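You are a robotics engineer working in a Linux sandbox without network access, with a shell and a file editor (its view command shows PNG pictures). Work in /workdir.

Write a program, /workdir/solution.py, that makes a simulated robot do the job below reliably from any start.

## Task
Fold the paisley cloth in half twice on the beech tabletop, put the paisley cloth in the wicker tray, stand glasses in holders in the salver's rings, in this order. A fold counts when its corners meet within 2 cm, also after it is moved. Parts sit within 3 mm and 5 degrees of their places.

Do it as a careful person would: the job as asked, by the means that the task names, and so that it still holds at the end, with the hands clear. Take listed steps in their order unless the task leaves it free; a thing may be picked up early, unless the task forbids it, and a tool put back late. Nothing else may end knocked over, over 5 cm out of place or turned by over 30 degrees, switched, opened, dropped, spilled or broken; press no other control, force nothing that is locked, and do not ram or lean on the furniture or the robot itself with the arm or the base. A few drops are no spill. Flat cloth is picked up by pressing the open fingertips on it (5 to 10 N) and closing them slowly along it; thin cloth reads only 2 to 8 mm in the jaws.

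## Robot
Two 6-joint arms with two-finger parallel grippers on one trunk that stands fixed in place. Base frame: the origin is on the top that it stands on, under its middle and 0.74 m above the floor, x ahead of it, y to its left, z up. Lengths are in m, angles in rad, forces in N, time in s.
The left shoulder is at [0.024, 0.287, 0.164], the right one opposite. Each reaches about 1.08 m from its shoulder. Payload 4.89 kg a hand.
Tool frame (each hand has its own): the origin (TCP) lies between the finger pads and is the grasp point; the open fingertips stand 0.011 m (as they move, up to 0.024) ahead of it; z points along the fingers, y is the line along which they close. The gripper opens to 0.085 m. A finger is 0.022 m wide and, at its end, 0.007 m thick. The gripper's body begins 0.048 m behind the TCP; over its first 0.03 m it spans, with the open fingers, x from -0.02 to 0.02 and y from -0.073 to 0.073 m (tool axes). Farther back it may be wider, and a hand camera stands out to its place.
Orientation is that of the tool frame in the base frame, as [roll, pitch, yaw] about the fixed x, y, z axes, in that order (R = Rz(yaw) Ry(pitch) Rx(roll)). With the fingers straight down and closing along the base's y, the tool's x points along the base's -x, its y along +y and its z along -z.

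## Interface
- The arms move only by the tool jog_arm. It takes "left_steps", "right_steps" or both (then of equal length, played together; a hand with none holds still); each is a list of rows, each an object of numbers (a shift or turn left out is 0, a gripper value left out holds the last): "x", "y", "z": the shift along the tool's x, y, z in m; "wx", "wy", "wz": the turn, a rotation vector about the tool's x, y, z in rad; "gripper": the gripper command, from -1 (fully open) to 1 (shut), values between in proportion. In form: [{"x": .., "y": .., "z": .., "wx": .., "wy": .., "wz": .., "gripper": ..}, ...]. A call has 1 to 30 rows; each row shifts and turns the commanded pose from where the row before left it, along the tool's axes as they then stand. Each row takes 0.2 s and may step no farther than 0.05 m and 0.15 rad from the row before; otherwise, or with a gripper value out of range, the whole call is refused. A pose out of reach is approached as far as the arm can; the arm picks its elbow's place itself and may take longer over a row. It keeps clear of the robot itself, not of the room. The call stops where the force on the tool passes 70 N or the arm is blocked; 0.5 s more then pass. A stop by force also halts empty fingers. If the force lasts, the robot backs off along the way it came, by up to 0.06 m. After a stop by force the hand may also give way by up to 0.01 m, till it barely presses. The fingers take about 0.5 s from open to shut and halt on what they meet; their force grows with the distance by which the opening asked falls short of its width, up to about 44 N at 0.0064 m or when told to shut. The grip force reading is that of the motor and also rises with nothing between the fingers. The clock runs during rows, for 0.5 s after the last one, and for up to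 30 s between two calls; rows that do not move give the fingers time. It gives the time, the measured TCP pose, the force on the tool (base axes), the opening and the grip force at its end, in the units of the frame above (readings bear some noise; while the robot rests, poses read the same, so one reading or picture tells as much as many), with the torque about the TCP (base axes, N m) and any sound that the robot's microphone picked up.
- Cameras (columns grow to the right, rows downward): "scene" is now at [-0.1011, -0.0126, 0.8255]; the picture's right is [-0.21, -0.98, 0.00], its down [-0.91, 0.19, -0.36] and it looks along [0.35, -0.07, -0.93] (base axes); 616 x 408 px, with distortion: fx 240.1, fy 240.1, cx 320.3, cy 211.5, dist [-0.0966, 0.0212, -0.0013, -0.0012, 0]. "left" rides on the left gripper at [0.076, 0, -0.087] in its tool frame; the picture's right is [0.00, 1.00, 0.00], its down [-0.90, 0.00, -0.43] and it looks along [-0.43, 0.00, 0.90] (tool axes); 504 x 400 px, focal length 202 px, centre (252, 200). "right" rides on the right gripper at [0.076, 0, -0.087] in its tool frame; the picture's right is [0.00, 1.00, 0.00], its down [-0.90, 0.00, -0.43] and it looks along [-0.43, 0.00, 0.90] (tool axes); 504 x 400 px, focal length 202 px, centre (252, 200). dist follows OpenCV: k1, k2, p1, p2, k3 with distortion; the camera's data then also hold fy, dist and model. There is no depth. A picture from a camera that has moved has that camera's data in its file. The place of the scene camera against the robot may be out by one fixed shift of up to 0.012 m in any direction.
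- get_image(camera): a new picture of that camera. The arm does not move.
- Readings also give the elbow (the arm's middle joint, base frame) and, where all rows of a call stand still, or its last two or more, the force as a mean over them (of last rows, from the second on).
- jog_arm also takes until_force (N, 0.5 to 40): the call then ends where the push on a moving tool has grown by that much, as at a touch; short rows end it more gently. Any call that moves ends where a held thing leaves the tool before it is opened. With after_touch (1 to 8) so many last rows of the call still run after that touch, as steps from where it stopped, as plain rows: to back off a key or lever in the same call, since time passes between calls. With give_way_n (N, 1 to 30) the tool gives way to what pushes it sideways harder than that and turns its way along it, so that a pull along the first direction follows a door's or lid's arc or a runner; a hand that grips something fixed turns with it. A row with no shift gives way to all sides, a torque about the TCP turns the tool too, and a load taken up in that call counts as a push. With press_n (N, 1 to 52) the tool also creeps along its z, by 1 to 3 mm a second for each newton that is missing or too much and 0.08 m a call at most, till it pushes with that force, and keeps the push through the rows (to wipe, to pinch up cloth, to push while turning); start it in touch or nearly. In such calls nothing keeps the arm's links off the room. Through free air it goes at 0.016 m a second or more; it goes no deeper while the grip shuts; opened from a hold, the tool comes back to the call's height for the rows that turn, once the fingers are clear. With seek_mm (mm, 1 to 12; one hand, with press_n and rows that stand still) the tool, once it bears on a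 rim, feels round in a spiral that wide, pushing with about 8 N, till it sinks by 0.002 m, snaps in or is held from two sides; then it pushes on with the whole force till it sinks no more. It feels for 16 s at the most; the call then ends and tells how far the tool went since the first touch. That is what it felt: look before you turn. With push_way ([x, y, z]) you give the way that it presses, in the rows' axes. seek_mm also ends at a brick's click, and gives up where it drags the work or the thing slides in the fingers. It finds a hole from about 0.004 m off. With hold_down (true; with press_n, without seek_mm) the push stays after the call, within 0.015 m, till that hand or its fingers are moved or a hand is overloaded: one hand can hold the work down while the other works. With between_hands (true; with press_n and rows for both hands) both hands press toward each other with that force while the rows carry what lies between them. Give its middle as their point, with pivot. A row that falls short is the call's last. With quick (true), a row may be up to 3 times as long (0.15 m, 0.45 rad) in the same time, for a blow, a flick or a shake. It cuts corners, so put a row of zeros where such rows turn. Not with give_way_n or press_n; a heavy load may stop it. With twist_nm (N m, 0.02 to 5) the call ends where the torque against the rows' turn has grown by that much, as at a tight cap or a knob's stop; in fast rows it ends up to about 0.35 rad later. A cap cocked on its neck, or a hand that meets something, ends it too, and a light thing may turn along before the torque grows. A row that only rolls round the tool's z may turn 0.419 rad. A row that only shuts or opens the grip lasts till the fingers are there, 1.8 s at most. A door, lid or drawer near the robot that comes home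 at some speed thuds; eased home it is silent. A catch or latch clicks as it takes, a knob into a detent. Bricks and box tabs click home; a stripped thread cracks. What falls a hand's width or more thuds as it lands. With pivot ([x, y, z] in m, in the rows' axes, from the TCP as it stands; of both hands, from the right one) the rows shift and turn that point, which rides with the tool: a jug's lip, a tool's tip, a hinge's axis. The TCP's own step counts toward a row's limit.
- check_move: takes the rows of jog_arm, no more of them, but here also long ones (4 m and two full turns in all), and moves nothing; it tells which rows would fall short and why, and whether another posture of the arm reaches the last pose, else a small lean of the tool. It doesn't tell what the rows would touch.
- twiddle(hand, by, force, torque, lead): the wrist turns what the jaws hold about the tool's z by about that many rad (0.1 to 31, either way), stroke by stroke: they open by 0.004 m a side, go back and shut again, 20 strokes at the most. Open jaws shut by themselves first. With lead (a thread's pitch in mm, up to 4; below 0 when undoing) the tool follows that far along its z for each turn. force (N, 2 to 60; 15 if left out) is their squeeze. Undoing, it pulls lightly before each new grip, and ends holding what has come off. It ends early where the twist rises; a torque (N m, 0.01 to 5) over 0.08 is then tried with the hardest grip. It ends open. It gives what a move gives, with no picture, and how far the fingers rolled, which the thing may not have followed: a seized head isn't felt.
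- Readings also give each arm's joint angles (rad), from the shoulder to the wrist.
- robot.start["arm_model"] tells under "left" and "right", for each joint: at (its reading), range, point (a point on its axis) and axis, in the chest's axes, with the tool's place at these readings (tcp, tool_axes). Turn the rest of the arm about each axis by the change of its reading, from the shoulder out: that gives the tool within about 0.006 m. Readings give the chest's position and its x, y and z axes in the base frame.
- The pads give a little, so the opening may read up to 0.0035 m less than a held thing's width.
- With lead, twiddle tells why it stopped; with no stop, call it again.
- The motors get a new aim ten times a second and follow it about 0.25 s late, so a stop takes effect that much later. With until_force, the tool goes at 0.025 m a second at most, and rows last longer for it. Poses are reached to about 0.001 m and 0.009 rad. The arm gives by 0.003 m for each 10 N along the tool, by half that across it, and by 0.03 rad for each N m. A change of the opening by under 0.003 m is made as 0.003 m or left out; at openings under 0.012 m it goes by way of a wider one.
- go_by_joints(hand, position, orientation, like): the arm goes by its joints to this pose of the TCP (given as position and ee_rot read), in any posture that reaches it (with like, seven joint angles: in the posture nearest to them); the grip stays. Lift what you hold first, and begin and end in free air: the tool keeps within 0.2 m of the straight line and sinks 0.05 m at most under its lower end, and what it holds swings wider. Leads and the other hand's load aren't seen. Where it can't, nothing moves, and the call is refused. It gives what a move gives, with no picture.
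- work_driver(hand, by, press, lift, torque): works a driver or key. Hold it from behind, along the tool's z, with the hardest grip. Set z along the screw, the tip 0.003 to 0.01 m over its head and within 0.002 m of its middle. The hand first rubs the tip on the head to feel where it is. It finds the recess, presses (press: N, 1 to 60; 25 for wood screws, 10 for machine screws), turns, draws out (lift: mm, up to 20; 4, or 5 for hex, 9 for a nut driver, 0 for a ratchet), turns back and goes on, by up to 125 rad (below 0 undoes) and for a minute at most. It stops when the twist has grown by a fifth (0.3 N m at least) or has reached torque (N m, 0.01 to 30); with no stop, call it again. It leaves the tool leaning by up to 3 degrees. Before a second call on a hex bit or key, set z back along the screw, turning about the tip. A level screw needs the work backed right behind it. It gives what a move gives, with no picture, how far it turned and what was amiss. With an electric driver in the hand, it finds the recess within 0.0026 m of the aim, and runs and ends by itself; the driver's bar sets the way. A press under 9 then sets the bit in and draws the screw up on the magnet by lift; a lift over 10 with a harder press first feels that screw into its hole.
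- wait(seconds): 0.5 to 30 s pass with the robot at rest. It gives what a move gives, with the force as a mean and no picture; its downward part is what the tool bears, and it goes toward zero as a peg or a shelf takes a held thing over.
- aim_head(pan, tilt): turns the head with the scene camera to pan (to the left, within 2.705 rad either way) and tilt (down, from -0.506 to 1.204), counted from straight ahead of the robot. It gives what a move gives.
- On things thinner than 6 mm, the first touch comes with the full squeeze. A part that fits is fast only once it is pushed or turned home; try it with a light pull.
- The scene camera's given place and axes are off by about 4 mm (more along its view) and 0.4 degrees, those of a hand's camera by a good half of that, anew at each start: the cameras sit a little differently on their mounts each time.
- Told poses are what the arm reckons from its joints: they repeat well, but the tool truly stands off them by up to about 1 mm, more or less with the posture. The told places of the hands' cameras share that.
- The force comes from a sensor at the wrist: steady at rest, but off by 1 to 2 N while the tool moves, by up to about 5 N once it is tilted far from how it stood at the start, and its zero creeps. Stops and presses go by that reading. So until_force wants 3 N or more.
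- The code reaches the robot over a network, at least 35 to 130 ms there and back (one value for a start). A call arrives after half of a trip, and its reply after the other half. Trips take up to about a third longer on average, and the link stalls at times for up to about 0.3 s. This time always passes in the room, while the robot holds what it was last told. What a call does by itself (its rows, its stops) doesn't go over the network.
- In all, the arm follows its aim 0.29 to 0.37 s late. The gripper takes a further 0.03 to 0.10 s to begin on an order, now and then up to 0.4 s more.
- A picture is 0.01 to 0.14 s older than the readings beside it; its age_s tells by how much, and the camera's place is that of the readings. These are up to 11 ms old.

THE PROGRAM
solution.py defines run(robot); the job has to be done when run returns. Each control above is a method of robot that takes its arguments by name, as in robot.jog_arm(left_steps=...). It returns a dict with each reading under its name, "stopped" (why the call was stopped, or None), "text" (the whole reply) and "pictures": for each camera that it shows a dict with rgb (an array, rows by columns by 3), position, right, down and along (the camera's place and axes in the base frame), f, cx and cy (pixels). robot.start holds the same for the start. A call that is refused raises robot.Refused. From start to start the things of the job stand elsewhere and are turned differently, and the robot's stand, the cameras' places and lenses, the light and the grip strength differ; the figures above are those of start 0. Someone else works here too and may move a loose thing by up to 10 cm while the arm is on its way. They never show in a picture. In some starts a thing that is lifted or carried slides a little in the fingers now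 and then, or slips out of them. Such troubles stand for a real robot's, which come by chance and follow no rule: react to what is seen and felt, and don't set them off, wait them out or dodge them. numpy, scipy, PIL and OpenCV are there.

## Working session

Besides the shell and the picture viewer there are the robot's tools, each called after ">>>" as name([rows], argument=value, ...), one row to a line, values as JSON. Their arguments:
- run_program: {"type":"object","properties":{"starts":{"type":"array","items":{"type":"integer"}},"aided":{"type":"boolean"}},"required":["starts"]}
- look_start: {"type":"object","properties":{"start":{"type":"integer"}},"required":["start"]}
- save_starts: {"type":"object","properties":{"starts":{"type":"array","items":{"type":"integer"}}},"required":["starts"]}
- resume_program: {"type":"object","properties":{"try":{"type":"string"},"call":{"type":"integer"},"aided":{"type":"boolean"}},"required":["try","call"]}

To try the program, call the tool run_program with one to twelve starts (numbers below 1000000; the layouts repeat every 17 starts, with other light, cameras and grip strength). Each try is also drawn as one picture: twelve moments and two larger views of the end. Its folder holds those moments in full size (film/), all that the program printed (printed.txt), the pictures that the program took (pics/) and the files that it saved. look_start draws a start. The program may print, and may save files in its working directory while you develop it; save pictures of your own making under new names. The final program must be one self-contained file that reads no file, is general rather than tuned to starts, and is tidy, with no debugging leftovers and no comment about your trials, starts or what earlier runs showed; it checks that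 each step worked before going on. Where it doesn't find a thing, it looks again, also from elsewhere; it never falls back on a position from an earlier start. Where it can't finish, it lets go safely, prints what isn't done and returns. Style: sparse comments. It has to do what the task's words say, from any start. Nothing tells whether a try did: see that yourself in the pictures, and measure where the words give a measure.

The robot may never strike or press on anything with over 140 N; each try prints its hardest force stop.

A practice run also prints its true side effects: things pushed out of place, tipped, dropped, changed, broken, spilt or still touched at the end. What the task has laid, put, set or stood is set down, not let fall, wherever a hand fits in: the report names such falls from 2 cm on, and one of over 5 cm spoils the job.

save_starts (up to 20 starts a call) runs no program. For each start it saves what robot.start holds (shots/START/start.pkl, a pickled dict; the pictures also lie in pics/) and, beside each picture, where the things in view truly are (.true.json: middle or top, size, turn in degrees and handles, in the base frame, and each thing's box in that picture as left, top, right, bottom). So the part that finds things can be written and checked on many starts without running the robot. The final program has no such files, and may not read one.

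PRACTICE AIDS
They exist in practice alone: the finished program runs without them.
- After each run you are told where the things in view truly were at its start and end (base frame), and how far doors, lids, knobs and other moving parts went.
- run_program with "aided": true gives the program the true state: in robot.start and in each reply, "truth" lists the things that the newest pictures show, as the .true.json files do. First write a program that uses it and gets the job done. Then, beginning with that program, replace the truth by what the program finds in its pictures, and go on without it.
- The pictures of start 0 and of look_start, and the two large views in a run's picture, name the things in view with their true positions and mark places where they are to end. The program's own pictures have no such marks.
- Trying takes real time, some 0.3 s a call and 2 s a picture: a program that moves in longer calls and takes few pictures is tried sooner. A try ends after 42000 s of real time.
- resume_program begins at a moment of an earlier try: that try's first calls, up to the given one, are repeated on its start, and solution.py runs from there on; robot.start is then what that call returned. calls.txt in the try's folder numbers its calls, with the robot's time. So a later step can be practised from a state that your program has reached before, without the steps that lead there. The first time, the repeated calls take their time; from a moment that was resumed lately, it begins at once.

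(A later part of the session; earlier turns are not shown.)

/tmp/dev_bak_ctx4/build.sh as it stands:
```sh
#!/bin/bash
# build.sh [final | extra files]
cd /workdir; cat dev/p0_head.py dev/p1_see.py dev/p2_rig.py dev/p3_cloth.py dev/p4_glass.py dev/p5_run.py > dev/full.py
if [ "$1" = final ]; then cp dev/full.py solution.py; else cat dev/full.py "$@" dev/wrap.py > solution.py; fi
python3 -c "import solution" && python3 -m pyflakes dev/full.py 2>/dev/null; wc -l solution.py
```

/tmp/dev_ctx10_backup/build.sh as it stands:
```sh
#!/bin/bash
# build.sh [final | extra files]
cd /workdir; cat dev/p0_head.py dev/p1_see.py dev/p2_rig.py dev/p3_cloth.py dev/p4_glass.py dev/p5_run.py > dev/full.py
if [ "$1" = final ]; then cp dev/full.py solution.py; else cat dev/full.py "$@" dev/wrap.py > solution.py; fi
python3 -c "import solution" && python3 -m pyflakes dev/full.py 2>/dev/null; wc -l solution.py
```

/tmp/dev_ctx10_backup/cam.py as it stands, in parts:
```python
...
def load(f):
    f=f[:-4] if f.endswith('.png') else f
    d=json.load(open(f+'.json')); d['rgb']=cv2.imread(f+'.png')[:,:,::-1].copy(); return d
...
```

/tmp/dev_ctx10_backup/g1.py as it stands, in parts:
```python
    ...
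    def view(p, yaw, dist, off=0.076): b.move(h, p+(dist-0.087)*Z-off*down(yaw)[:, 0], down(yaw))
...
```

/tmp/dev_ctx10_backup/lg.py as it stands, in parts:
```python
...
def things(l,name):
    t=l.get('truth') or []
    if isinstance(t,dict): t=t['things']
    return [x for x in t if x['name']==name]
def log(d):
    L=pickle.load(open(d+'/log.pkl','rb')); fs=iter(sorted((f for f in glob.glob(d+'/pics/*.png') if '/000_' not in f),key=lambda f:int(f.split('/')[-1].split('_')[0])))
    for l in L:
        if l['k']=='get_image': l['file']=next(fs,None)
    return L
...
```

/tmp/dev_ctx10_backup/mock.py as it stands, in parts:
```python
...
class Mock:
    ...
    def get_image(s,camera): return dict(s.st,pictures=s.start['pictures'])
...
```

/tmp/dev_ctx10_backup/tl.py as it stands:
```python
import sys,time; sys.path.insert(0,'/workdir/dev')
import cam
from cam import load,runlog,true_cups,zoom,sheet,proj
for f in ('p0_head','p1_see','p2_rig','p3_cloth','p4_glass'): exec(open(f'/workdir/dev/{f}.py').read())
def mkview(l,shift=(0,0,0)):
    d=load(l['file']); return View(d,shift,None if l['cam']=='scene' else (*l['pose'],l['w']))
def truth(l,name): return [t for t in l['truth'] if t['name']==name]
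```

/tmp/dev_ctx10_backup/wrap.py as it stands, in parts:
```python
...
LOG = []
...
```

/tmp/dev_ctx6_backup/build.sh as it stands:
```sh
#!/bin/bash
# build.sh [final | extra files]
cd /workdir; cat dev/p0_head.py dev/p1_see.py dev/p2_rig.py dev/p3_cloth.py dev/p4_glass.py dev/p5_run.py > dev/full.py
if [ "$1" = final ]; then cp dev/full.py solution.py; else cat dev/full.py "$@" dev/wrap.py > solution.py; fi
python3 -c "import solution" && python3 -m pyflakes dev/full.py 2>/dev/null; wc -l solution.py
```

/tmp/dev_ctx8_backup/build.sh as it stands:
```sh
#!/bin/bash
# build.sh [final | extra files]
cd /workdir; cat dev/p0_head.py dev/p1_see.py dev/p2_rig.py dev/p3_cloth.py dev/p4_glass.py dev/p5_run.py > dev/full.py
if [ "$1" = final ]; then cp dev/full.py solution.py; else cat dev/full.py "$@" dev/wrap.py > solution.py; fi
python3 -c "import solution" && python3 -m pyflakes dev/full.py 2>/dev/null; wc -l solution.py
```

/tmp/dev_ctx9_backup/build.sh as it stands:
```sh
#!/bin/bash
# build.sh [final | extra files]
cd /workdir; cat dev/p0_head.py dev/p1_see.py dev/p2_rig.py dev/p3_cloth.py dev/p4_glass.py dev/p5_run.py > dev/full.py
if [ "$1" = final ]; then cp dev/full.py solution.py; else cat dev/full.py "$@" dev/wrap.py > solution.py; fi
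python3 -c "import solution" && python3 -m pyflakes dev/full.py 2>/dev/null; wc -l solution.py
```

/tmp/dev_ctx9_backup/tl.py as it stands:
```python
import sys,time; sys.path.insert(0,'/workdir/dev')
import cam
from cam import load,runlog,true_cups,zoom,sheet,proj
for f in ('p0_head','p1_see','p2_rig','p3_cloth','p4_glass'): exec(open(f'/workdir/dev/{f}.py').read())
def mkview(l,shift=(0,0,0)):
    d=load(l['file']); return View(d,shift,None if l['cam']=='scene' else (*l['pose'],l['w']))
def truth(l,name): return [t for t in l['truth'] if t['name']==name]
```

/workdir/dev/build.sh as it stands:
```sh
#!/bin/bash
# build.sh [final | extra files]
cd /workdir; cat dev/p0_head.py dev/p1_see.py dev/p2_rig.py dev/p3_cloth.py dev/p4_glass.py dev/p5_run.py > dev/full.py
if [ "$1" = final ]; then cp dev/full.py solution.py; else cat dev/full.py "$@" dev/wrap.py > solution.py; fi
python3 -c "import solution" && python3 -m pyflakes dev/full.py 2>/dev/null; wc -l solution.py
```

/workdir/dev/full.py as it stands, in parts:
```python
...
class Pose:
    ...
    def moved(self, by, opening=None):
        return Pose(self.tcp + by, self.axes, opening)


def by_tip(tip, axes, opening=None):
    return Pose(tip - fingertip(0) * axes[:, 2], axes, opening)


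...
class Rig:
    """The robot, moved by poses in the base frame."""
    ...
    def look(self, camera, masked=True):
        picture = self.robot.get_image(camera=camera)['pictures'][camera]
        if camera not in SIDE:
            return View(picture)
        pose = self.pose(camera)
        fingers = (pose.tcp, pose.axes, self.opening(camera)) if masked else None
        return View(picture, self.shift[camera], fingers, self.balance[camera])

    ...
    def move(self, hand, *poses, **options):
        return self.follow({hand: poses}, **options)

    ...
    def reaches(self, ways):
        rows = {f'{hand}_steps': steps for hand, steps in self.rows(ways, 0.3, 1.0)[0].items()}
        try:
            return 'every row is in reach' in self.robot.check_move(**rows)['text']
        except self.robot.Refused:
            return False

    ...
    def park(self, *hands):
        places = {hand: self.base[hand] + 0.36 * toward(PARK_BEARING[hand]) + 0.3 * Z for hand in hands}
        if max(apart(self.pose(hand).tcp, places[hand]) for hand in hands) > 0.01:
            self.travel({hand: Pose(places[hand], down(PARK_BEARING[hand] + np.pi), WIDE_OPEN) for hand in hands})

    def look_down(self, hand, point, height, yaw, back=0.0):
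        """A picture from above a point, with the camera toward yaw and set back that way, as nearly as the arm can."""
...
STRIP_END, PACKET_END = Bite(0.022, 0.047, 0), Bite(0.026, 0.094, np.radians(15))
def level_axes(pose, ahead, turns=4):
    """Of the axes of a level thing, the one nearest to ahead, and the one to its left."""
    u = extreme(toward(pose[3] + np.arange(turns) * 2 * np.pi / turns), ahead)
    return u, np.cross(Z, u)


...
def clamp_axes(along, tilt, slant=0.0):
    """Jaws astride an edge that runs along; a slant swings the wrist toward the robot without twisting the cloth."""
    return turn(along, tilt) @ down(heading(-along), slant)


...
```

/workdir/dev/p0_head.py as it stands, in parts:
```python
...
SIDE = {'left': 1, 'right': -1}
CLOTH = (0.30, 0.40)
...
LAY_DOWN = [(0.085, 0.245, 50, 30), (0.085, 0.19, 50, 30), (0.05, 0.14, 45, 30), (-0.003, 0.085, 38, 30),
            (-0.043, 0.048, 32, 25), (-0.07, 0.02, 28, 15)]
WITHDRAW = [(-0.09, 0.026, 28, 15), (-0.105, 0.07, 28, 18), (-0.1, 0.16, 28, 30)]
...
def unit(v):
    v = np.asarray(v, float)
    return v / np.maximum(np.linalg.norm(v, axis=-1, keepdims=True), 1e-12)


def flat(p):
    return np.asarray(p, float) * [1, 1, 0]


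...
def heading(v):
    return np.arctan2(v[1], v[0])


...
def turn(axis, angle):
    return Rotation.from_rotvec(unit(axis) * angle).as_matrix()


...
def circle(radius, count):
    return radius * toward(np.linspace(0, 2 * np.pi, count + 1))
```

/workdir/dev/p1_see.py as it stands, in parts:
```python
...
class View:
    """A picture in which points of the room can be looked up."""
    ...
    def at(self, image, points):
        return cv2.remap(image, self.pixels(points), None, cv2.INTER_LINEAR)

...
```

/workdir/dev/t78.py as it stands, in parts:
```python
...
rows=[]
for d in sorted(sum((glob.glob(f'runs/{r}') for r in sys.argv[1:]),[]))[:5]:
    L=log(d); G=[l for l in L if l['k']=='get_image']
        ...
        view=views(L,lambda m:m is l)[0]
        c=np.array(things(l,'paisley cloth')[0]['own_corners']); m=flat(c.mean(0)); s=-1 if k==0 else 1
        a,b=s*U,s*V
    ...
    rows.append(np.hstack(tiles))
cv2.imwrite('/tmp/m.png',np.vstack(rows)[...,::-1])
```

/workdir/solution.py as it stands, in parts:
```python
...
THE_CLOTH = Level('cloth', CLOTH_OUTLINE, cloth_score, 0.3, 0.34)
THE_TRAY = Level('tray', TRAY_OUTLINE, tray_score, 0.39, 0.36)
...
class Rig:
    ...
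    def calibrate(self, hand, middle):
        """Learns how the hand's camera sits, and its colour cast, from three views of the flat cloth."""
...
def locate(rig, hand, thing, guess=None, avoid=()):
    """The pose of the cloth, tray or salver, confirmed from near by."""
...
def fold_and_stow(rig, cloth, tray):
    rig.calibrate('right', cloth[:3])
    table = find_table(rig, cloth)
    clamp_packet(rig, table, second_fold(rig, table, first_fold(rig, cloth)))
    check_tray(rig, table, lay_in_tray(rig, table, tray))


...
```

```bash
cd /workdir; for s in 5003 5002 5005; do echo $s; awk '$1>=100 && $1<=215 && $4!="check_move"' runs/027_start$s/calls.txt | awk '{printf "%s:%s:%s ", $1,$2,substr($4,1,1)}'; echo; ls runs/027_start$s/pics/*.png | sed 's/.*\///; s/.png//' | tr '\n' ' ' | cut -c1-620; echo; done; cat dev/x8.py
```

```text
5003
100:194.6:j 101:194.7:g 103:197.4:j 104:198.6:j 105:200.9:j 106:203.3:j 107:204.4:j 108:211.2:j 109:212.9:j 111:216.9:j 112:217.0:g 114:221.1:j 115:226.3:j 116:229.6:j 117:229.7:g 118:231.7:j 119:234.7:j 121:236.7:j 122:236.8:g 123:240.6:j 124:241.8:j 125:244.1:j 126:250.7:j 127:251.8:j 129:255.8:j 130:255.9:g 132:259.8:j 133:261.0:j 134:263.3:j 135:264.7:j 136:265.9:j 138:269.9:j 139:270.1:g 141:274.1:j 142:279.1:j 144:285.4:j 145:285.5:g 146:289.3:j 148:292.8:j 149:292.9:g 156:297.2:j 157:297.2:g 161:300.7:j 162:306.8:j 163:312.4:j 165:315.2:j 166:315.3:g 168:319.8:j 169:319.9:g 171:323.8:j 172:323.9:g 177:334.1:j 178:334.1:g 179:338.5:j 180:339.5:j 181:339.6:g 182:341.2:j 183:341.3:g 184:344.2:j 185:346.0:j 186:350.0:j 187:350.1:g 188:351.2:j 189:353.4:j 190:356.0:j 192:361.0:j 193:361.1:g 195:365.0:j 196:365.1:g 201:377.0:j 202:377.1:g 203:380.7:j 204:381.7:j 205:381.8:g 206:383.3:j 207:383.4:g 208:386.5:j 209:388.2:j 210:391.8:j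 211:391.8:g 212:392.9:j 213:395.2:j 214:397.7:j 
000_left 000_right 000_scene 004_scene 009_left 013_left 016_left 020_left 024_left 025_scene 029_left 032_left 036_left 040_left 045_left 048_left 052_left 056_left 057_scene 061_left 064_left 068_left 072_left 080_right 084_right 087_right 091_right 095_right 099_left 100_right 107_left 108_right 114_left 115_right 120_left 123_right 136_right 142_right 147_right 157_right 167_right 174_left 178_left 186_right 196_left 200_left 203_left 209_left 213_left 215_left 219_left 226_left 229_left 235_left 239_left 241_left 245_left 252_left 255_left 261_left 264_left 267_left 271_left 277_left 281_left 287_left 290_le

5002
100:178.2:j 101:179.6:j 102:181.1:j 103:181.1:g 104:181.2:g 105:183.5:j 106:184.6:j 108:186.5:j 109:186.5:g 111:188.5:j 112:188.5:g 114:191.1:j 115:192.2:j 116:194.4:j 117:196.9:j 118:197.9:j 119:204.4:j 120:206.6:j 122:210.5:j 123:210.6:g 125:214.5:j 126:219.5:j 127:222.8:j 128:222.8:g 129:224.8:j 130:227.6:j 132:229.3:j 133:229.4:g 134:233.1:j 135:234.1:j 136:236.4:j 137:242.8:j 138:243.9:j 140:247.8:j 141:247.9:g 143:251.6:j 144:252.7:j 145:254.9:j 146:256.2:j 147:257.2:j 149:261.2:j 150:261.2:g 152:265.2:j 153:270.3:j 155:275.8:j 156:275.9:g 157:279.3:j 159:282.6:j 160:282.7:g 167:286.7:j 168:286.7:g 172:290.0:j 173:296.7:j 174:302.8:j 176:305.5:j 177:305.6:g 179:310.3:j 180:310.4:g 182:314.1:j 183:314.1:g 205:324.6:j 206:324.6:g 207:328.4:j 208:329.2:j 209:329.3:g 210:330.7:j 211:330.8:g 212:333.7:j 213:335.4:j 214:339.2:j 215:339.3:g 
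000_left 000_right 000_scene 004_scene 009_left 013_left 016_left 020_left 024_left 025_scene 029_left 032_left 048_left 051_left 055_left 059_left 063_left 067_left 068_scene 072_left 075_left 079_left 083_left 091_right 095_right 098_right 103_right 107_right 111_left 112_right 119_left 120_right 125_left 126_right 132_left 135_right 148_right 154_right 159_right 169_right 179_right 186_left 190_left 198_right 208_left 211_left 215_left 238_left 241_left 244_left 248_left 255_left 258_left 264_left 268_left 270_left 277_left 280_left 287_left 290_left 292_left 296_left 303_left 306_left 312_left 316_left 318_le

5005
100:110.7:j 101:115.8:j 103:122.2:j 104:126.8:j 105:126.9:g 107:130.7:j 108:130.8:g 110:137.1:j 111:137.2:g 113:144.9:j 114:145.9:j 115:146.0:g 117:147.8:j 118:147.9:g 119:154.2:j 120:156.2:j 121:156.3:g 122:156.4:g 123:159.0:j 124:160.2:j 125:162.5:j 126:175.8:j 127:178.8:j 128:178.9:g 129:179.0:g 130:181.2:j 131:182.1:j 132:183.7:j 133:185.2:j 134:185.3:g 135:185.4:g 136:187.8:j 137:188.9:j 139:191.0:j 140:191.1:g 142:193.1:j 143:193.2:g 145:195.9:j 146:197.1:j 147:199.4:j 148:201.9:j 149:203.1:j 150:209.8:j 151:211.6:j 153:215.6:j 154:215.7:g 156:219.8:j 157:224.8:j 158:228.2:j 159:228.2:g 160:230.2:j 161:233.2:j 163:235.0:j 164:235.1:g 165:238.8:j 166:240.0:j 167:242.3:j 168:248.9:j 169:250.0:j 171:254.1:j 172:254.1:g 174:258.0:j 175:259.1:j 176:261.5:j 177:262.8:j 178:264.0:j 180:268.0:j 181:268.1:g 183:272.1:j 184:277.8:j 186:283.2:j 187:283.3:g 188:286.9:j 190:290.5:j 191:290.6:g 198:294.9:j 199:294.9:g 203:298.1:j 204:304.2:j 205:309.8:j 207:312.6:j 208:312.7:g 210:317.6:j 211:317.7:g 213:321.5:j 214:321.6:g 
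000_left 000_right 000_scene 004_scene 009_left 013_left 016_left 020_left 024_left 025_scene 029_left 032_left 085_left 088_left 092_left 096_left 097_scene 101_left 104_left 108_left 112_left 120_right 124_right 127_right 133_right 136_right 140_left 141_right 149_left 150_right 156_left 157_right 162_left 165_right 178_right 184_right 189_right 199_right 209_right 216_left 220_left 228_right 238_left 242_left 245_left 258_left 262_left 264_left 268_left 275_left 278_left 285_left 288_left 290_left 294_left 301_left 304_left 311_left 314_left 316_left 320_left 327_left 330_left 339_left 342_left 344_left 349_le


def do_job(rig, steps):
    print(rig.state['text'][:1500])
    for h in SIDE: print(h, rig.pose(h).tcp, rig.state[h + '_joint angles'])
    cloth = np.array([.317, .037, 0, np.radians(45.4)]); u, v = level_axes(cloth, cloth[:3], 2)
    for h, c in near_corners(cloth).items():
        axes = turn(v, -0.04) @ down(heading(SIDE[h] * v)); spot = c + PINCH_DEPTH * u - SIDE[h] * PINCH_SIDE * v
        p = Pose(spot + 0.014 * Z - fingertip(PINCH_OPEN) * axes[:, 2], axes, PINCH_OPEN); print('goal', p.tcp)
        rows = rig.rows({h: rig.route(h, p.moved(.05 * Z)) + [p]}, .3, 1.)[0][h]
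        print(rig.robot.check_move(**{h + '_steps': rows})['text'][:600])
_i0 = Rig.__init__
def _i1(s, robot):
    if 'arm_model' not in robot.start: robot.start['arm_model'] = {h: {'point': [[.06, .42 * k, 0]]} for h, k in SIDE.items()}; print('no model')
    _i0(s, robot); print(s.base)
Rig.__init__ = _i1
```

```bash
cd /workdir; cat > dev/xbase.py <<'E'

_i0 = Rig.__init__
def _i1(s, robot):
    if 'arm_model' not in robot.start: robot.start['arm_model'] = {h: {'point': [[.06, .42 * k, 0]]} for h, k in SIDE.items()}
    _i0(s, robot)
Rig.__init__ = _i1
U_, V_ = unit([1, 1, 0]), unit([-1, 1, 0])
def truth(r, name):
    T = r['truth']; T = T['things'] if isinstance(T, dict) else T
    return [t for t in T if t['name'] == name]
def tray_way2(rig, tray, along, points):
    a, b = level_axes(tray, along)
    way = []
    for aside, ahead, height, *angles in points:
        tip = tray[:3] + (CLOTH[0] / 4 - PACKET_END.inset + aside) * a + ahead * b + height * Z
        out = unit(flat(tip) - rig.base['right'])
        for lean in np.arange(0, 0.6, 0.08):
            pose = by_tip(tip, turn(np.cross(out, Z), lean) @ turn(Z, np.radians(sum(angles[2:]))) @ clamp_axes(a, *np.radians(angles[:2])))
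            if rig.reaches({'right': way + [pose.moved(0.012 * out)]}):
                break
        way.append(pose); LEANS.append(round(float(lean), 2))
    return way
LEANS = []
def snap(rig, tag, tray, cam='left'):
    rig.look(cam); LOG.append(dict(k='snap', tag=tag, tray=tray))
E
cat > dev/x9.py <<'E'

def mk(asides): return [(s, *p) for s, p in zip(asides, LAY_DOWN)]
def do_job(rig, steps):
    rig.shut['right'] = True
    t = truth(rig.robot.get_image(camera='left'), 'wicker tray')[0]
    tray = np.r_[t['centre'][:2], 0, np.radians(t['yaw'])]; a, b = level_axes(tray, U_); print(tray)
    rig.look_down('left', tray[:3] + .25 * a - .03 * b, .24, heading(a))
    VARS = [(mk([.015, .015, .02, .03, .04, .04]), [[(.04, -.07, .013, 28, 15), (.01, -.07, .013, 28, 15)], [(-.025, -.07, .013, 28, 15)]]),
            (mk([.04] * 6), [[(.01, -.07, .02, 28, 15)], [(-.025, -.07, .02, 28, 15)]]),
            (mk([.04] * 6), [[(.01, -.07, .03, 28, 15)], [(-.025, -.07, .02, 28, 15)]])]
    for k, (path, sweeps) in enumerate(VARS):
        LEANS.clear()
        way = tray_way2(rig, tray, U_, path)
        rig.move('right', way[0], way[0], step=0.03)
        rig.move('right', *way[1:5], step=0.02); snap(rig, f'{k} mid', tray)
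        rig.move('right', way[5], step=0.02); snap(rig, f'{k} down', tray)
        for i, s in enumerate(sweeps):
            rig.move('right', *tray_way2(rig, tray, U_, s), step=0.01); snap(rig, f'{k} s{i}', tray)
        print(LEANS)
        if k < len(VARS) - 1: rig.move('right', *tray_way2(rig, tray, U_, mk([0] * 6)[::-1][1:]), step=0.03)
    rig.move('right', rig.pose('right').moved(0, 0.022), *tray_way2(rig, tray, U_, [(sweeps[-1][-1][0], *p) for p in WITHDRAW]), step=0.02)
    rig.park('right')
    rig.look_down('left', tray[:3] - .03 * (a + b), .23, heading(-a), .03); LOG.append(dict(k='snap', tag='end', tray=tray))
E
cat > dev/t79.py <<'E'
from lg import *
from tl import *
import cv2
tiles=[]
for d in sorted(sum((glob.glob(f'runs/{r}') for r in sys.argv[1:]),[])):
    L=pickle.load(open(d+'/log.pkl','rb'))
    G=[l for l in L if l['k']=='get_image']
    fs=sorted(glob.glob(d+'/pics/*.png'),key=lambda f:int(f.split('/')[-1].split('_')[0]))[-len(G):]
    for l,f in zip(G,fs): l['file']=f
    last=None
    for l in L:
        if l['k']=='get_image': last=l
        if l['k']=='snap':
            tray=l['tray']; a,b=level_axes(tray,U); view=View(load(last['file']))
            p,q=np.meshgrid(np.arange(140,-140,-.8)*.001,np.arange(130,-115,-.8)*.001)
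            im=np.uint8(np.clip(view.at(view.rgb,tray[:3]+p[...,None]*b+q[...,None]*a+0.009*Z),0,255)).copy()
            w=''
            for t in things(last,'paisley cloth'):
                C=np.array(t['own_corners']); w=' %d'%(1000*np.linalg.norm(C[:,None]-C,axis=-1).max())
                for c in C: cv2.circle(im,(int((140-1000*(c-tray[:3])@b)/.8),int((130-1000*(c-tray[:3])@a)/.8)),2,(0,255,0),-1)
            cv2.line(im,(5,298),(30,298),(0,255,0),2)
            cv2.putText(im,d[5:].replace('_start',' ')+' '+l['tag']+w,(3,15),0,.5,(255,255,0)); tiles.append(im)
tiles+=[0*tiles[0]]*(-len(tiles)%4)
cv2.imwrite('/tmp/m.png',np.vstack([np.hstack(tiles[k:k+4]) for k in range(0,len(tiles),4)])[...,::-1])
E
dev/build.sh dev/xbase.py dev/x9.py
```

```text
1783 solution.py
```

>>> resume_program(try="027_start5003", call=156, aided=true)

```text
start 5003: the program ran to its end; ended at 334 s after 33 calls; force stops 0; side effects: none; picture: runs/030_start5003/film.png
truly, at the start (base frame, m): paisley cloth middle [0.353, 0.098, 0.001], its own corners [[0.414, -0.153, 0.001], [0.604, 0.081, 0.001], [0.295, 0.339, 0.001], [0.105, 0.105, 0.001]], 100% lying open; beech tabletop top [0.177, 0.106, 0.0], turned -45.0 degrees; bread tray top [0.633, 0.243, 0.005], turned 44.0 degrees; tea salver middle [0.255, -0.26, 0.006], turned 42.0 degrees; silver glass holder middle [0.097, -0.203, 0.029], turned 45.0 degrees; ruby glass middle [0.032, -0.138, 0.047], turned 45.0 degrees; silver glass holder middle [0.15, -0.15, 0.029], turned 45.0 degrees; ruby glass middle [0.085, -0.085, 0.047], turned 45.0 degrees; silver glass holder middle [0.203, -0.097, 0.029], turned 45.0 degrees; ruby glass middle [0.138, -0.032, 0.047], turned 45.0 degrees; wicker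 tray middle [0.633, 0.243, 0.018], turned 44.0 degrees
truly, at the end (base frame, m): paisley cloth middle [0.573, 0.308, 0.033], its own corners [[0.535, 0.245, 0.02], [0.53, 0.259, 0.026], [0.533, 0.253, 0.133], [0.539, 0.24, 0.029]], 13% lying open; beech tabletop top [0.177, 0.106, 0.0], turned -45.0 degrees; bread tray top [0.633, 0.243, 0.005], turned 44.0 degrees; tea salver middle [0.255, -0.26, 0.006], turned 42.0 degrees; silver glass holder middle [0.097, -0.203, 0.029], turned 45.0 degrees; ruby glass middle [0.032, -0.138, 0.047], turned 45.0 degrees; silver glass holder middle [0.15, -0.15, 0.029], turned 45.0 degrees; ruby glass middle [0.085, -0.085, 0.047], turned 45.0 degrees; silver glass holder middle [0.203, -0.097, 0.029], turned 45.0 degrees; ruby glass middle [0.138, -0.032, 0.047], turned 45.0 degrees; wicker tray middle [0.633, 0.243, 0.018], turned 44.0 degrees
truly, parts that move: green gift box front wall turns from 90 (shut) to 0 (open) degrees: 0 at the start, 0 to 0 on the way, 0 at the end; green gift box right front ear turns from 90 (shut) to 0 (open) degrees: -0 at the start, -0 to -0 on the way, -0 at the end
[0.633  0.243  0.     0.7679]
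[0.0, 0.0, 0.0, 0.0, 0.0, 0.0, 0.0, 0.0, 0.0]
Stopped: an arm fell short of its goal. Not done: folding the cloth and laying it in the tray; standing the glasses in the rings.
calls 33 checks 15 t 333.7
```

```bash
cd /workdir/dev; python3 t79.py '030*'
```

```text
(no output)
```

View /tmp/m.png

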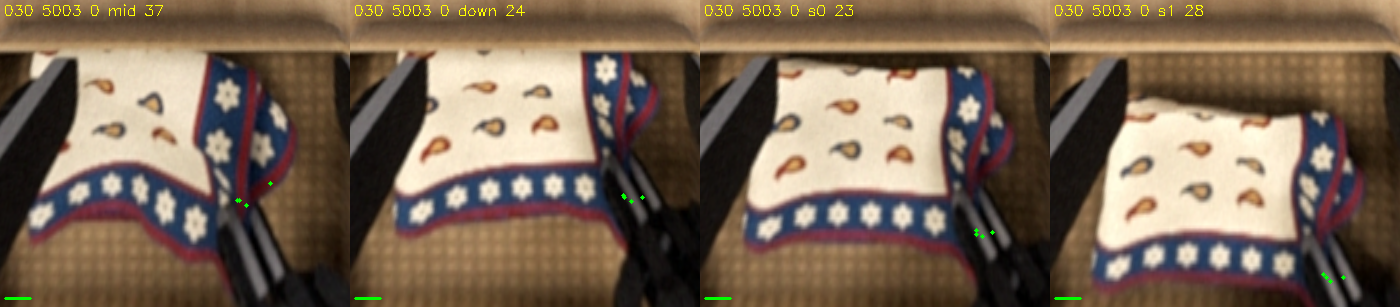

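```bash
cd /workdir; cat >> dev/xbase.py <<'E'
TOP = [(0, .085, .245, 50, 30), (0, .085, .19, 50, 30)]
BASE = [(0, *p) for p in LAY_DOWN]
def trials(rig, VARS, mids=()):
    rig.shut['right'] = True
    t = truth(rig.robot.get_image(camera='left'), 'wicker tray')[0]
    tray = np.r_[t['centre'][:2], 0, np.radians(t['yaw'])]; a, b = level_axes(tray, U_)
    rig.look_down('left', tray[:3] + .2 * a + .0 * b, .3, heading(a))
    for j, (k, path) in enumerate(VARS.items()):
        LEANS.clear()
        way = tray_way2(rig, tray, U_, path)
        rig.move('right', way[0], way[0], step=0.03)
        rig.move('right', *way[1:], step=0.02); snap(rig, k, tray)
        if max(LEANS): print(k, LEANS)
        if j < len(VARS) - 1: rig.move('right', *tray_way2(rig, tray, U_, BASE[::-1][1:-1]), step=0.03)
    rig.move('right', rig.pose('right').moved(0, 0.022), *tray_way2(rig, tray, U_, [(path[-1][0], p[0] + path[-1][1] + .07, *p[1:]) for p in WITHDRAW]), step=0.02)
    rig.park('right')
    rig.look_down('left', tray[:3] - .03 * (a + b), .23, heading(-a), .03); LOG.append(dict(k='snap', tag='end', tray=tray))
E
cat > dev/x9.py <<'E'

def do_job(rig, steps):
    trials(rig, dict(
        A=BASE,
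        B=TOP + [(0, .03, .14, 45, 30), (0, -.045, .085, 38, 30), (0, -.04, .05, 32, 25), (0, -.035, .02, 28, 15), (0, -.075, .02, 28, 15)],
        C=TOP + [(0, .02, .14, 45, 30), (0, -.055, .085, 38, 30), (0, -.035, .05, 32, 25), (0, -.015, .02, 28, 15), (0, -.075, .02, 28, 15)],
        F=TOP + [(.01, .03, .14, 45, 30), (.015, -.045, .085, 38, 30), (-.005, -.04, .05, 32, 25), (-.02, -.035, .02, 28, 15), (-.02, -.075, .02, 28, 15)],
        D=[(0, .085, .245, -25, 30), (0, .085, .19, -25, 30), (0, .05, .14, -25, 30), (0, -.003, .085, -25, 30), (0, -.043, .048, -25, 25), (0, -.065, .02, -15, 15), (0, -.07, .02, 32, 15)],
        G=[(0, .085, .245, -25, 30), (0, .085, .19, -25, 30), (0, .05, .14, -25, 30), (0, -.003, .085, -25, 30), (0, -.043, .048, -10, 25), (0, -.07, .02, 28, 15)],
        H=TOP + [(0, .03, .14, 60, 30), (0, -.045, .085, 60, 30), (0, -.04, .05, 55, 25), (0, -.035, .02, 40, 15), (0, -.075, .02, 28, 15)]))
E
dev/build.sh dev/xbase.py dev/x9.py
```

```text
1787 solution.py
```

>>> resume_program(try="027_start5003", call=156, aided=true)

```text
start 5003: the program ran to its end; ended at 395 s after 111 calls; force stops 0; side effects: none; picture: runs/031_start5003/film.png
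truly, at the start (base frame, m): paisley cloth middle [0.353, 0.098, 0.001], its own corners [[0.414, -0.153, 0.001], [0.604, 0.081, 0.001], [0.295, 0.339, 0.001], [0.105, 0.105, 0.001]], 100% lying open; beech tabletop top [0.177, 0.106, 0.0], turned -45.0 degrees; bread tray top [0.633, 0.243, 0.005], turned 44.0 degrees; tea salver middle [0.255, -0.26, 0.006], turned 42.0 degrees; silver glass holder middle [0.097, -0.203, 0.029], turned 45.0 degrees; ruby glass middle [0.032, -0.138, 0.047], turned 45.0 degrees; silver glass holder middle [0.15, -0.15, 0.029], turned 45.0 degrees; ruby glass middle [0.085, -0.085, 0.047], turned 45.0 degrees; silver glass holder middle [0.203, -0.097, 0.029], turned 45.0 degrees; ruby glass middle [0.138, -0.032, 0.047], turned 45.0 degrees; wicker tray middle [0.633, 0.243, 0.018], turned 44.0 degrees
truly, at the end (base frame, m): paisley cloth middle [0.651, 0.223, 0.014], its own corners [[0.651, 0.12, 0.009], [0.656, 0.123, 0.01], [0.652, 0.123, 0.006], [0.654, 0.127, 0.008]], 24% lying open; beech tabletop top [0.177, 0.106, 0.0], turned -45.0 degrees; bread tray top [0.633, 0.243, 0.005], turned 44.0 degrees; tea salver middle [0.255, -0.26, 0.006], turned 42.0 degrees; silver glass holder middle [0.097, -0.203, 0.029], turned 45.0 degrees; ruby glass middle [0.032, -0.138, 0.047], turned 45.0 degrees; silver glass holder middle [0.15, -0.15, 0.029], turned 45.0 degrees; ruby glass middle [0.085, -0.085, 0.047], turned 45.0 degrees; silver glass holder middle [0.203, -0.097, 0.029], turned 45.0 degrees; ruby glass middle [0.138, -0.032, 0.047], turned 45.0 degrees; wicker tray middle [0.633, 0.243, 0.018], turned 44.0 degrees
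calls 111 checks 76 t 395.1
```

```bash
cd /workdir/dev; python3 t79.py '031*'
```

```text
(no output)
```

View /tmp/m.png

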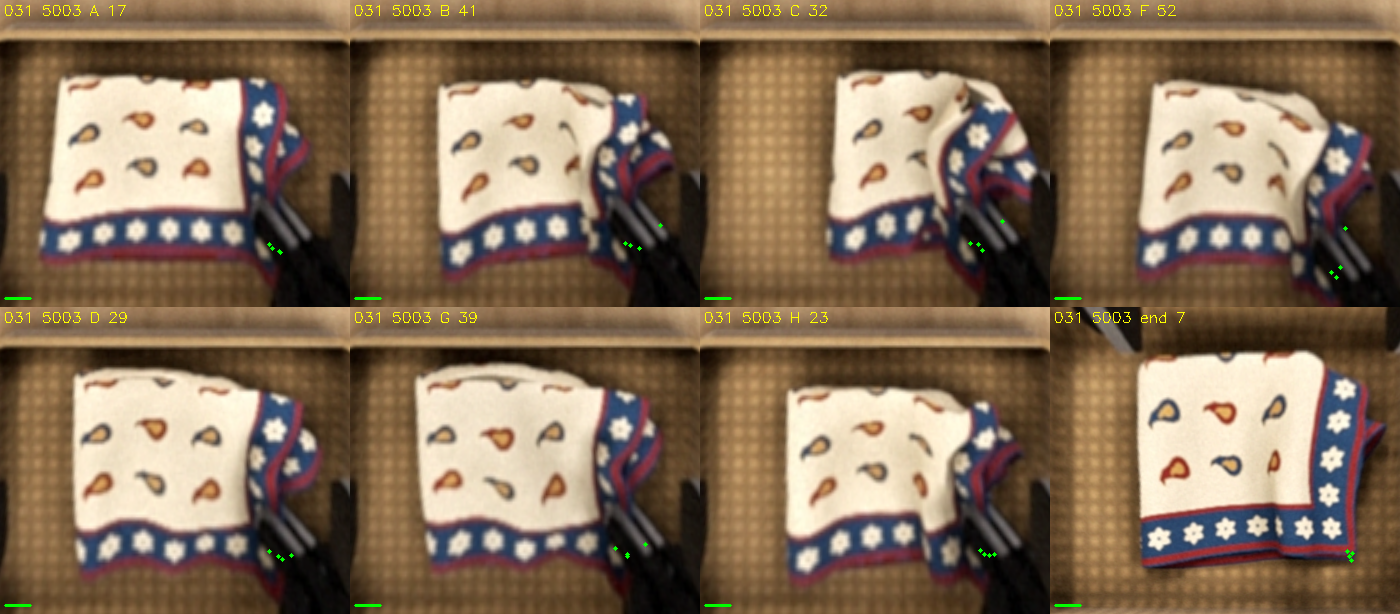

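```bash
cd /workdir; ls runs | tail -4; wc -l solution.py dev/full.py; tail -3 solution.py; diff /tmp/final_v1.py dev/full.py
```

```text
028_start5000
029_start5011
030_start5003
031_start5003
  1787 solution.py
  1674 dev/full.py
  3461 total
    except Exception: print(traceback.format_exc()[-900:])
    finally: pickle.dump(LOG, open('log.pkl', 'wb'))
    print('calls', spy.n, 'checks', spy.checks, 't', RIG[0].state['time'])
47c47
< GRASP_OPEN = 0.064
---
> GRASP_OPEN, SLIDE = 0.064, 0.02
519c519
<     trials = grid(span(0.006, 0.012, 0.0015), span(0, 0.004, 0.002), [0], span(0, 0.6, 0.05))
---
>     trials = grid(span(0.012, 0.018, 0.0015), span(0, 0.004, 0.002), [0], span(0, 0.6, 0.05))
592,593c592,597
<     stars = [parent for contour, (*_, parent) in zip(contours, tree[0] if contours else [])
<              if parent >= 0 and 60 < cv2.contourArea(contour) < 350]
---
>     grey = view.at(view.grey, plan)
> 
>     def starlike(hole):
>         x, y, width, height = cv2.boundingRect(hole)
>         return 60 < cv2.contourArea(hole) < 350 and grey[y:y + height, x:x + width].max() > np.percentile(grey, 90) - 0.8
>     stars = [parent for contour, (*_, parent) in zip(contours, tree[0] if contours else []) if parent >= 0 and starlike(contour)]
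981a986,988
>             if abs(apart(*corners.values()) - CLOTH[1]) > 0.035 and len(free) == 2:
>                 rig.park('right')
>                 corners = near_corners(locate(rig, 'left', THE_CLOTH, cloth))
1468,1469c1475,1476
<     """The lowest way from the pick to just above the seat on which nothing is brushed."""
<     balls = cup_balls(cup)
---
>     """The lowest way from the pick to above the seat on which nothing is brushed, even if the cup slides in the jaws."""
>     balls = np.r_[cup_balls(cup), cup_balls(replace(cup, top=cup.top - SLIDE * cup.axis))]
1471c1478
<     hover = put.moved((seat.wall + 0.014) * Z)
---
>     hover = put.moved((seat.wall + SLIDE + 0.01) * Z)
1526c1533
<         rig.move(hand, put.moved((seat.wall + 0.012) * Z), step=0.02)
---
>         rig.move(hand, put.moved((pose.tcp[2] - put.tcp[2]) * Z), step=0.02)
1574c1581
<             rig.move(hand, *way[:max(reached, 1)][::-1], pick.moved(0.012 * Z), step=0.03)
---
>             rig.move(hand, *way[:max(reached, 1)][::-1], step=0.03)
```

```bash
cd /workdir; cat > dev/x10.py <<'E'

CENTRES = {102:(.388,.091),103:(.345,.059),104:(.317,.037),105:(.398,.133),106:(.328,.078),107:(.353,.098),108:(.325,.076),109:(.331,.088),
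           115:(.398,.139),116:(.411,.138)}
AH = (-.085, -.085, -.05, .003, .043, .07); HT = (.245, .19, .14, .085, .048, .02); SL = (30, 30, 30, 30, 25, 15)
def mk(tilts, slants=SL): return [(0, *p) for p in zip(AH, HT, tilts, slants)]
VARS = [mk((40, 35, 20, 0, -15, -28)), mk((50, 45, 35, 20, 0, -28)), mk((30, 20, 0, -15, -25, -30))]
OUT = [(0, -p[0], p[1], -p[2], p[3]) for p in WITHDRAW]
def lay_in_tray(rig, table, tray):
    u, v, tip = table.u, table.v, rig.pose('right').tip
    a, b = level_axes(tray, u)
    rig.look_down('left', tray[:3] + .23 * a - .02 * b, .3, heading(a))
    raised, hanging = (by_tip(tip + rise * Z + inward * v, clamp_axes(u, np.radians(tilt), PACKET_END.slant))
                       for rise, inward, tilt in ((0.06, 0, 58), (0.24, 0.08, 50)))
    rig.move('right', raised, hanging, step=0.03)
    N = 2
    for j in range(N):
        k = (IDX + j) % len(VARS); path = VARS[k]
        LEANS.clear()
        way = tray_way2(rig, tray, u, path + (OUT if j == N - 1 else []))
        rig.move('right', way[0], way[0], step=0.03)
        rig.move('right', *way[1:len(path)], step=0.02)
        snap(rig, f'v{k} j{j}', tray); rig.look('right')
        if max(LEANS): print(LEANS, end=' ')
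        if j < N - 1: rig.move('right', *way[:len(path)][::-1][1:], *tray_way2(rig, tray, u, [(0, -.06, .245, 65, 30)]), step=0.03)
    rig.move('right', rig.pose('right').moved(0, 0.022), *way[len(path):], step=0.02)
    rig.park('right')
    rig.look_down('left', tray[:3] - .03 * a + .02 * b, .25, heading(-a), .03); LOG.append(dict(k='snap', tag=f'end v{k}', tray=tray))
    return tray
def check_tray(*a): pass
def do_job(rig, steps):
    global IDX
    rig.park('left', 'right')
    cloth = locate(rig, 'left', THE_CLOTH)
    c = truth(rig.robot.get_image(camera='left'), 'paisley cloth')[0]['centre']
    d = [np.hypot(c[0] - x, c[1] - y) for x, y in CENTRES.values()]
    IDX = int(np.argmin(d)) if min(d) < .0015 else 10 + int(c[0] > .385)
    print(IDX, end=' ')
    rig.calibrate('left', cloth[:3])
    tray = locate(rig, 'left', THE_TRAY, avoid=[cloth])
    rig.park('left')
    fold_and_stow(rig, cloth, tray)
E
dev/build.sh dev/xbase.py dev/x10.py; python3 -m pyflakes solution.py | grep -v "redefinition\|imported" | head
```

```text
1818 solution.py
python3.13: No module named pyflakes
```

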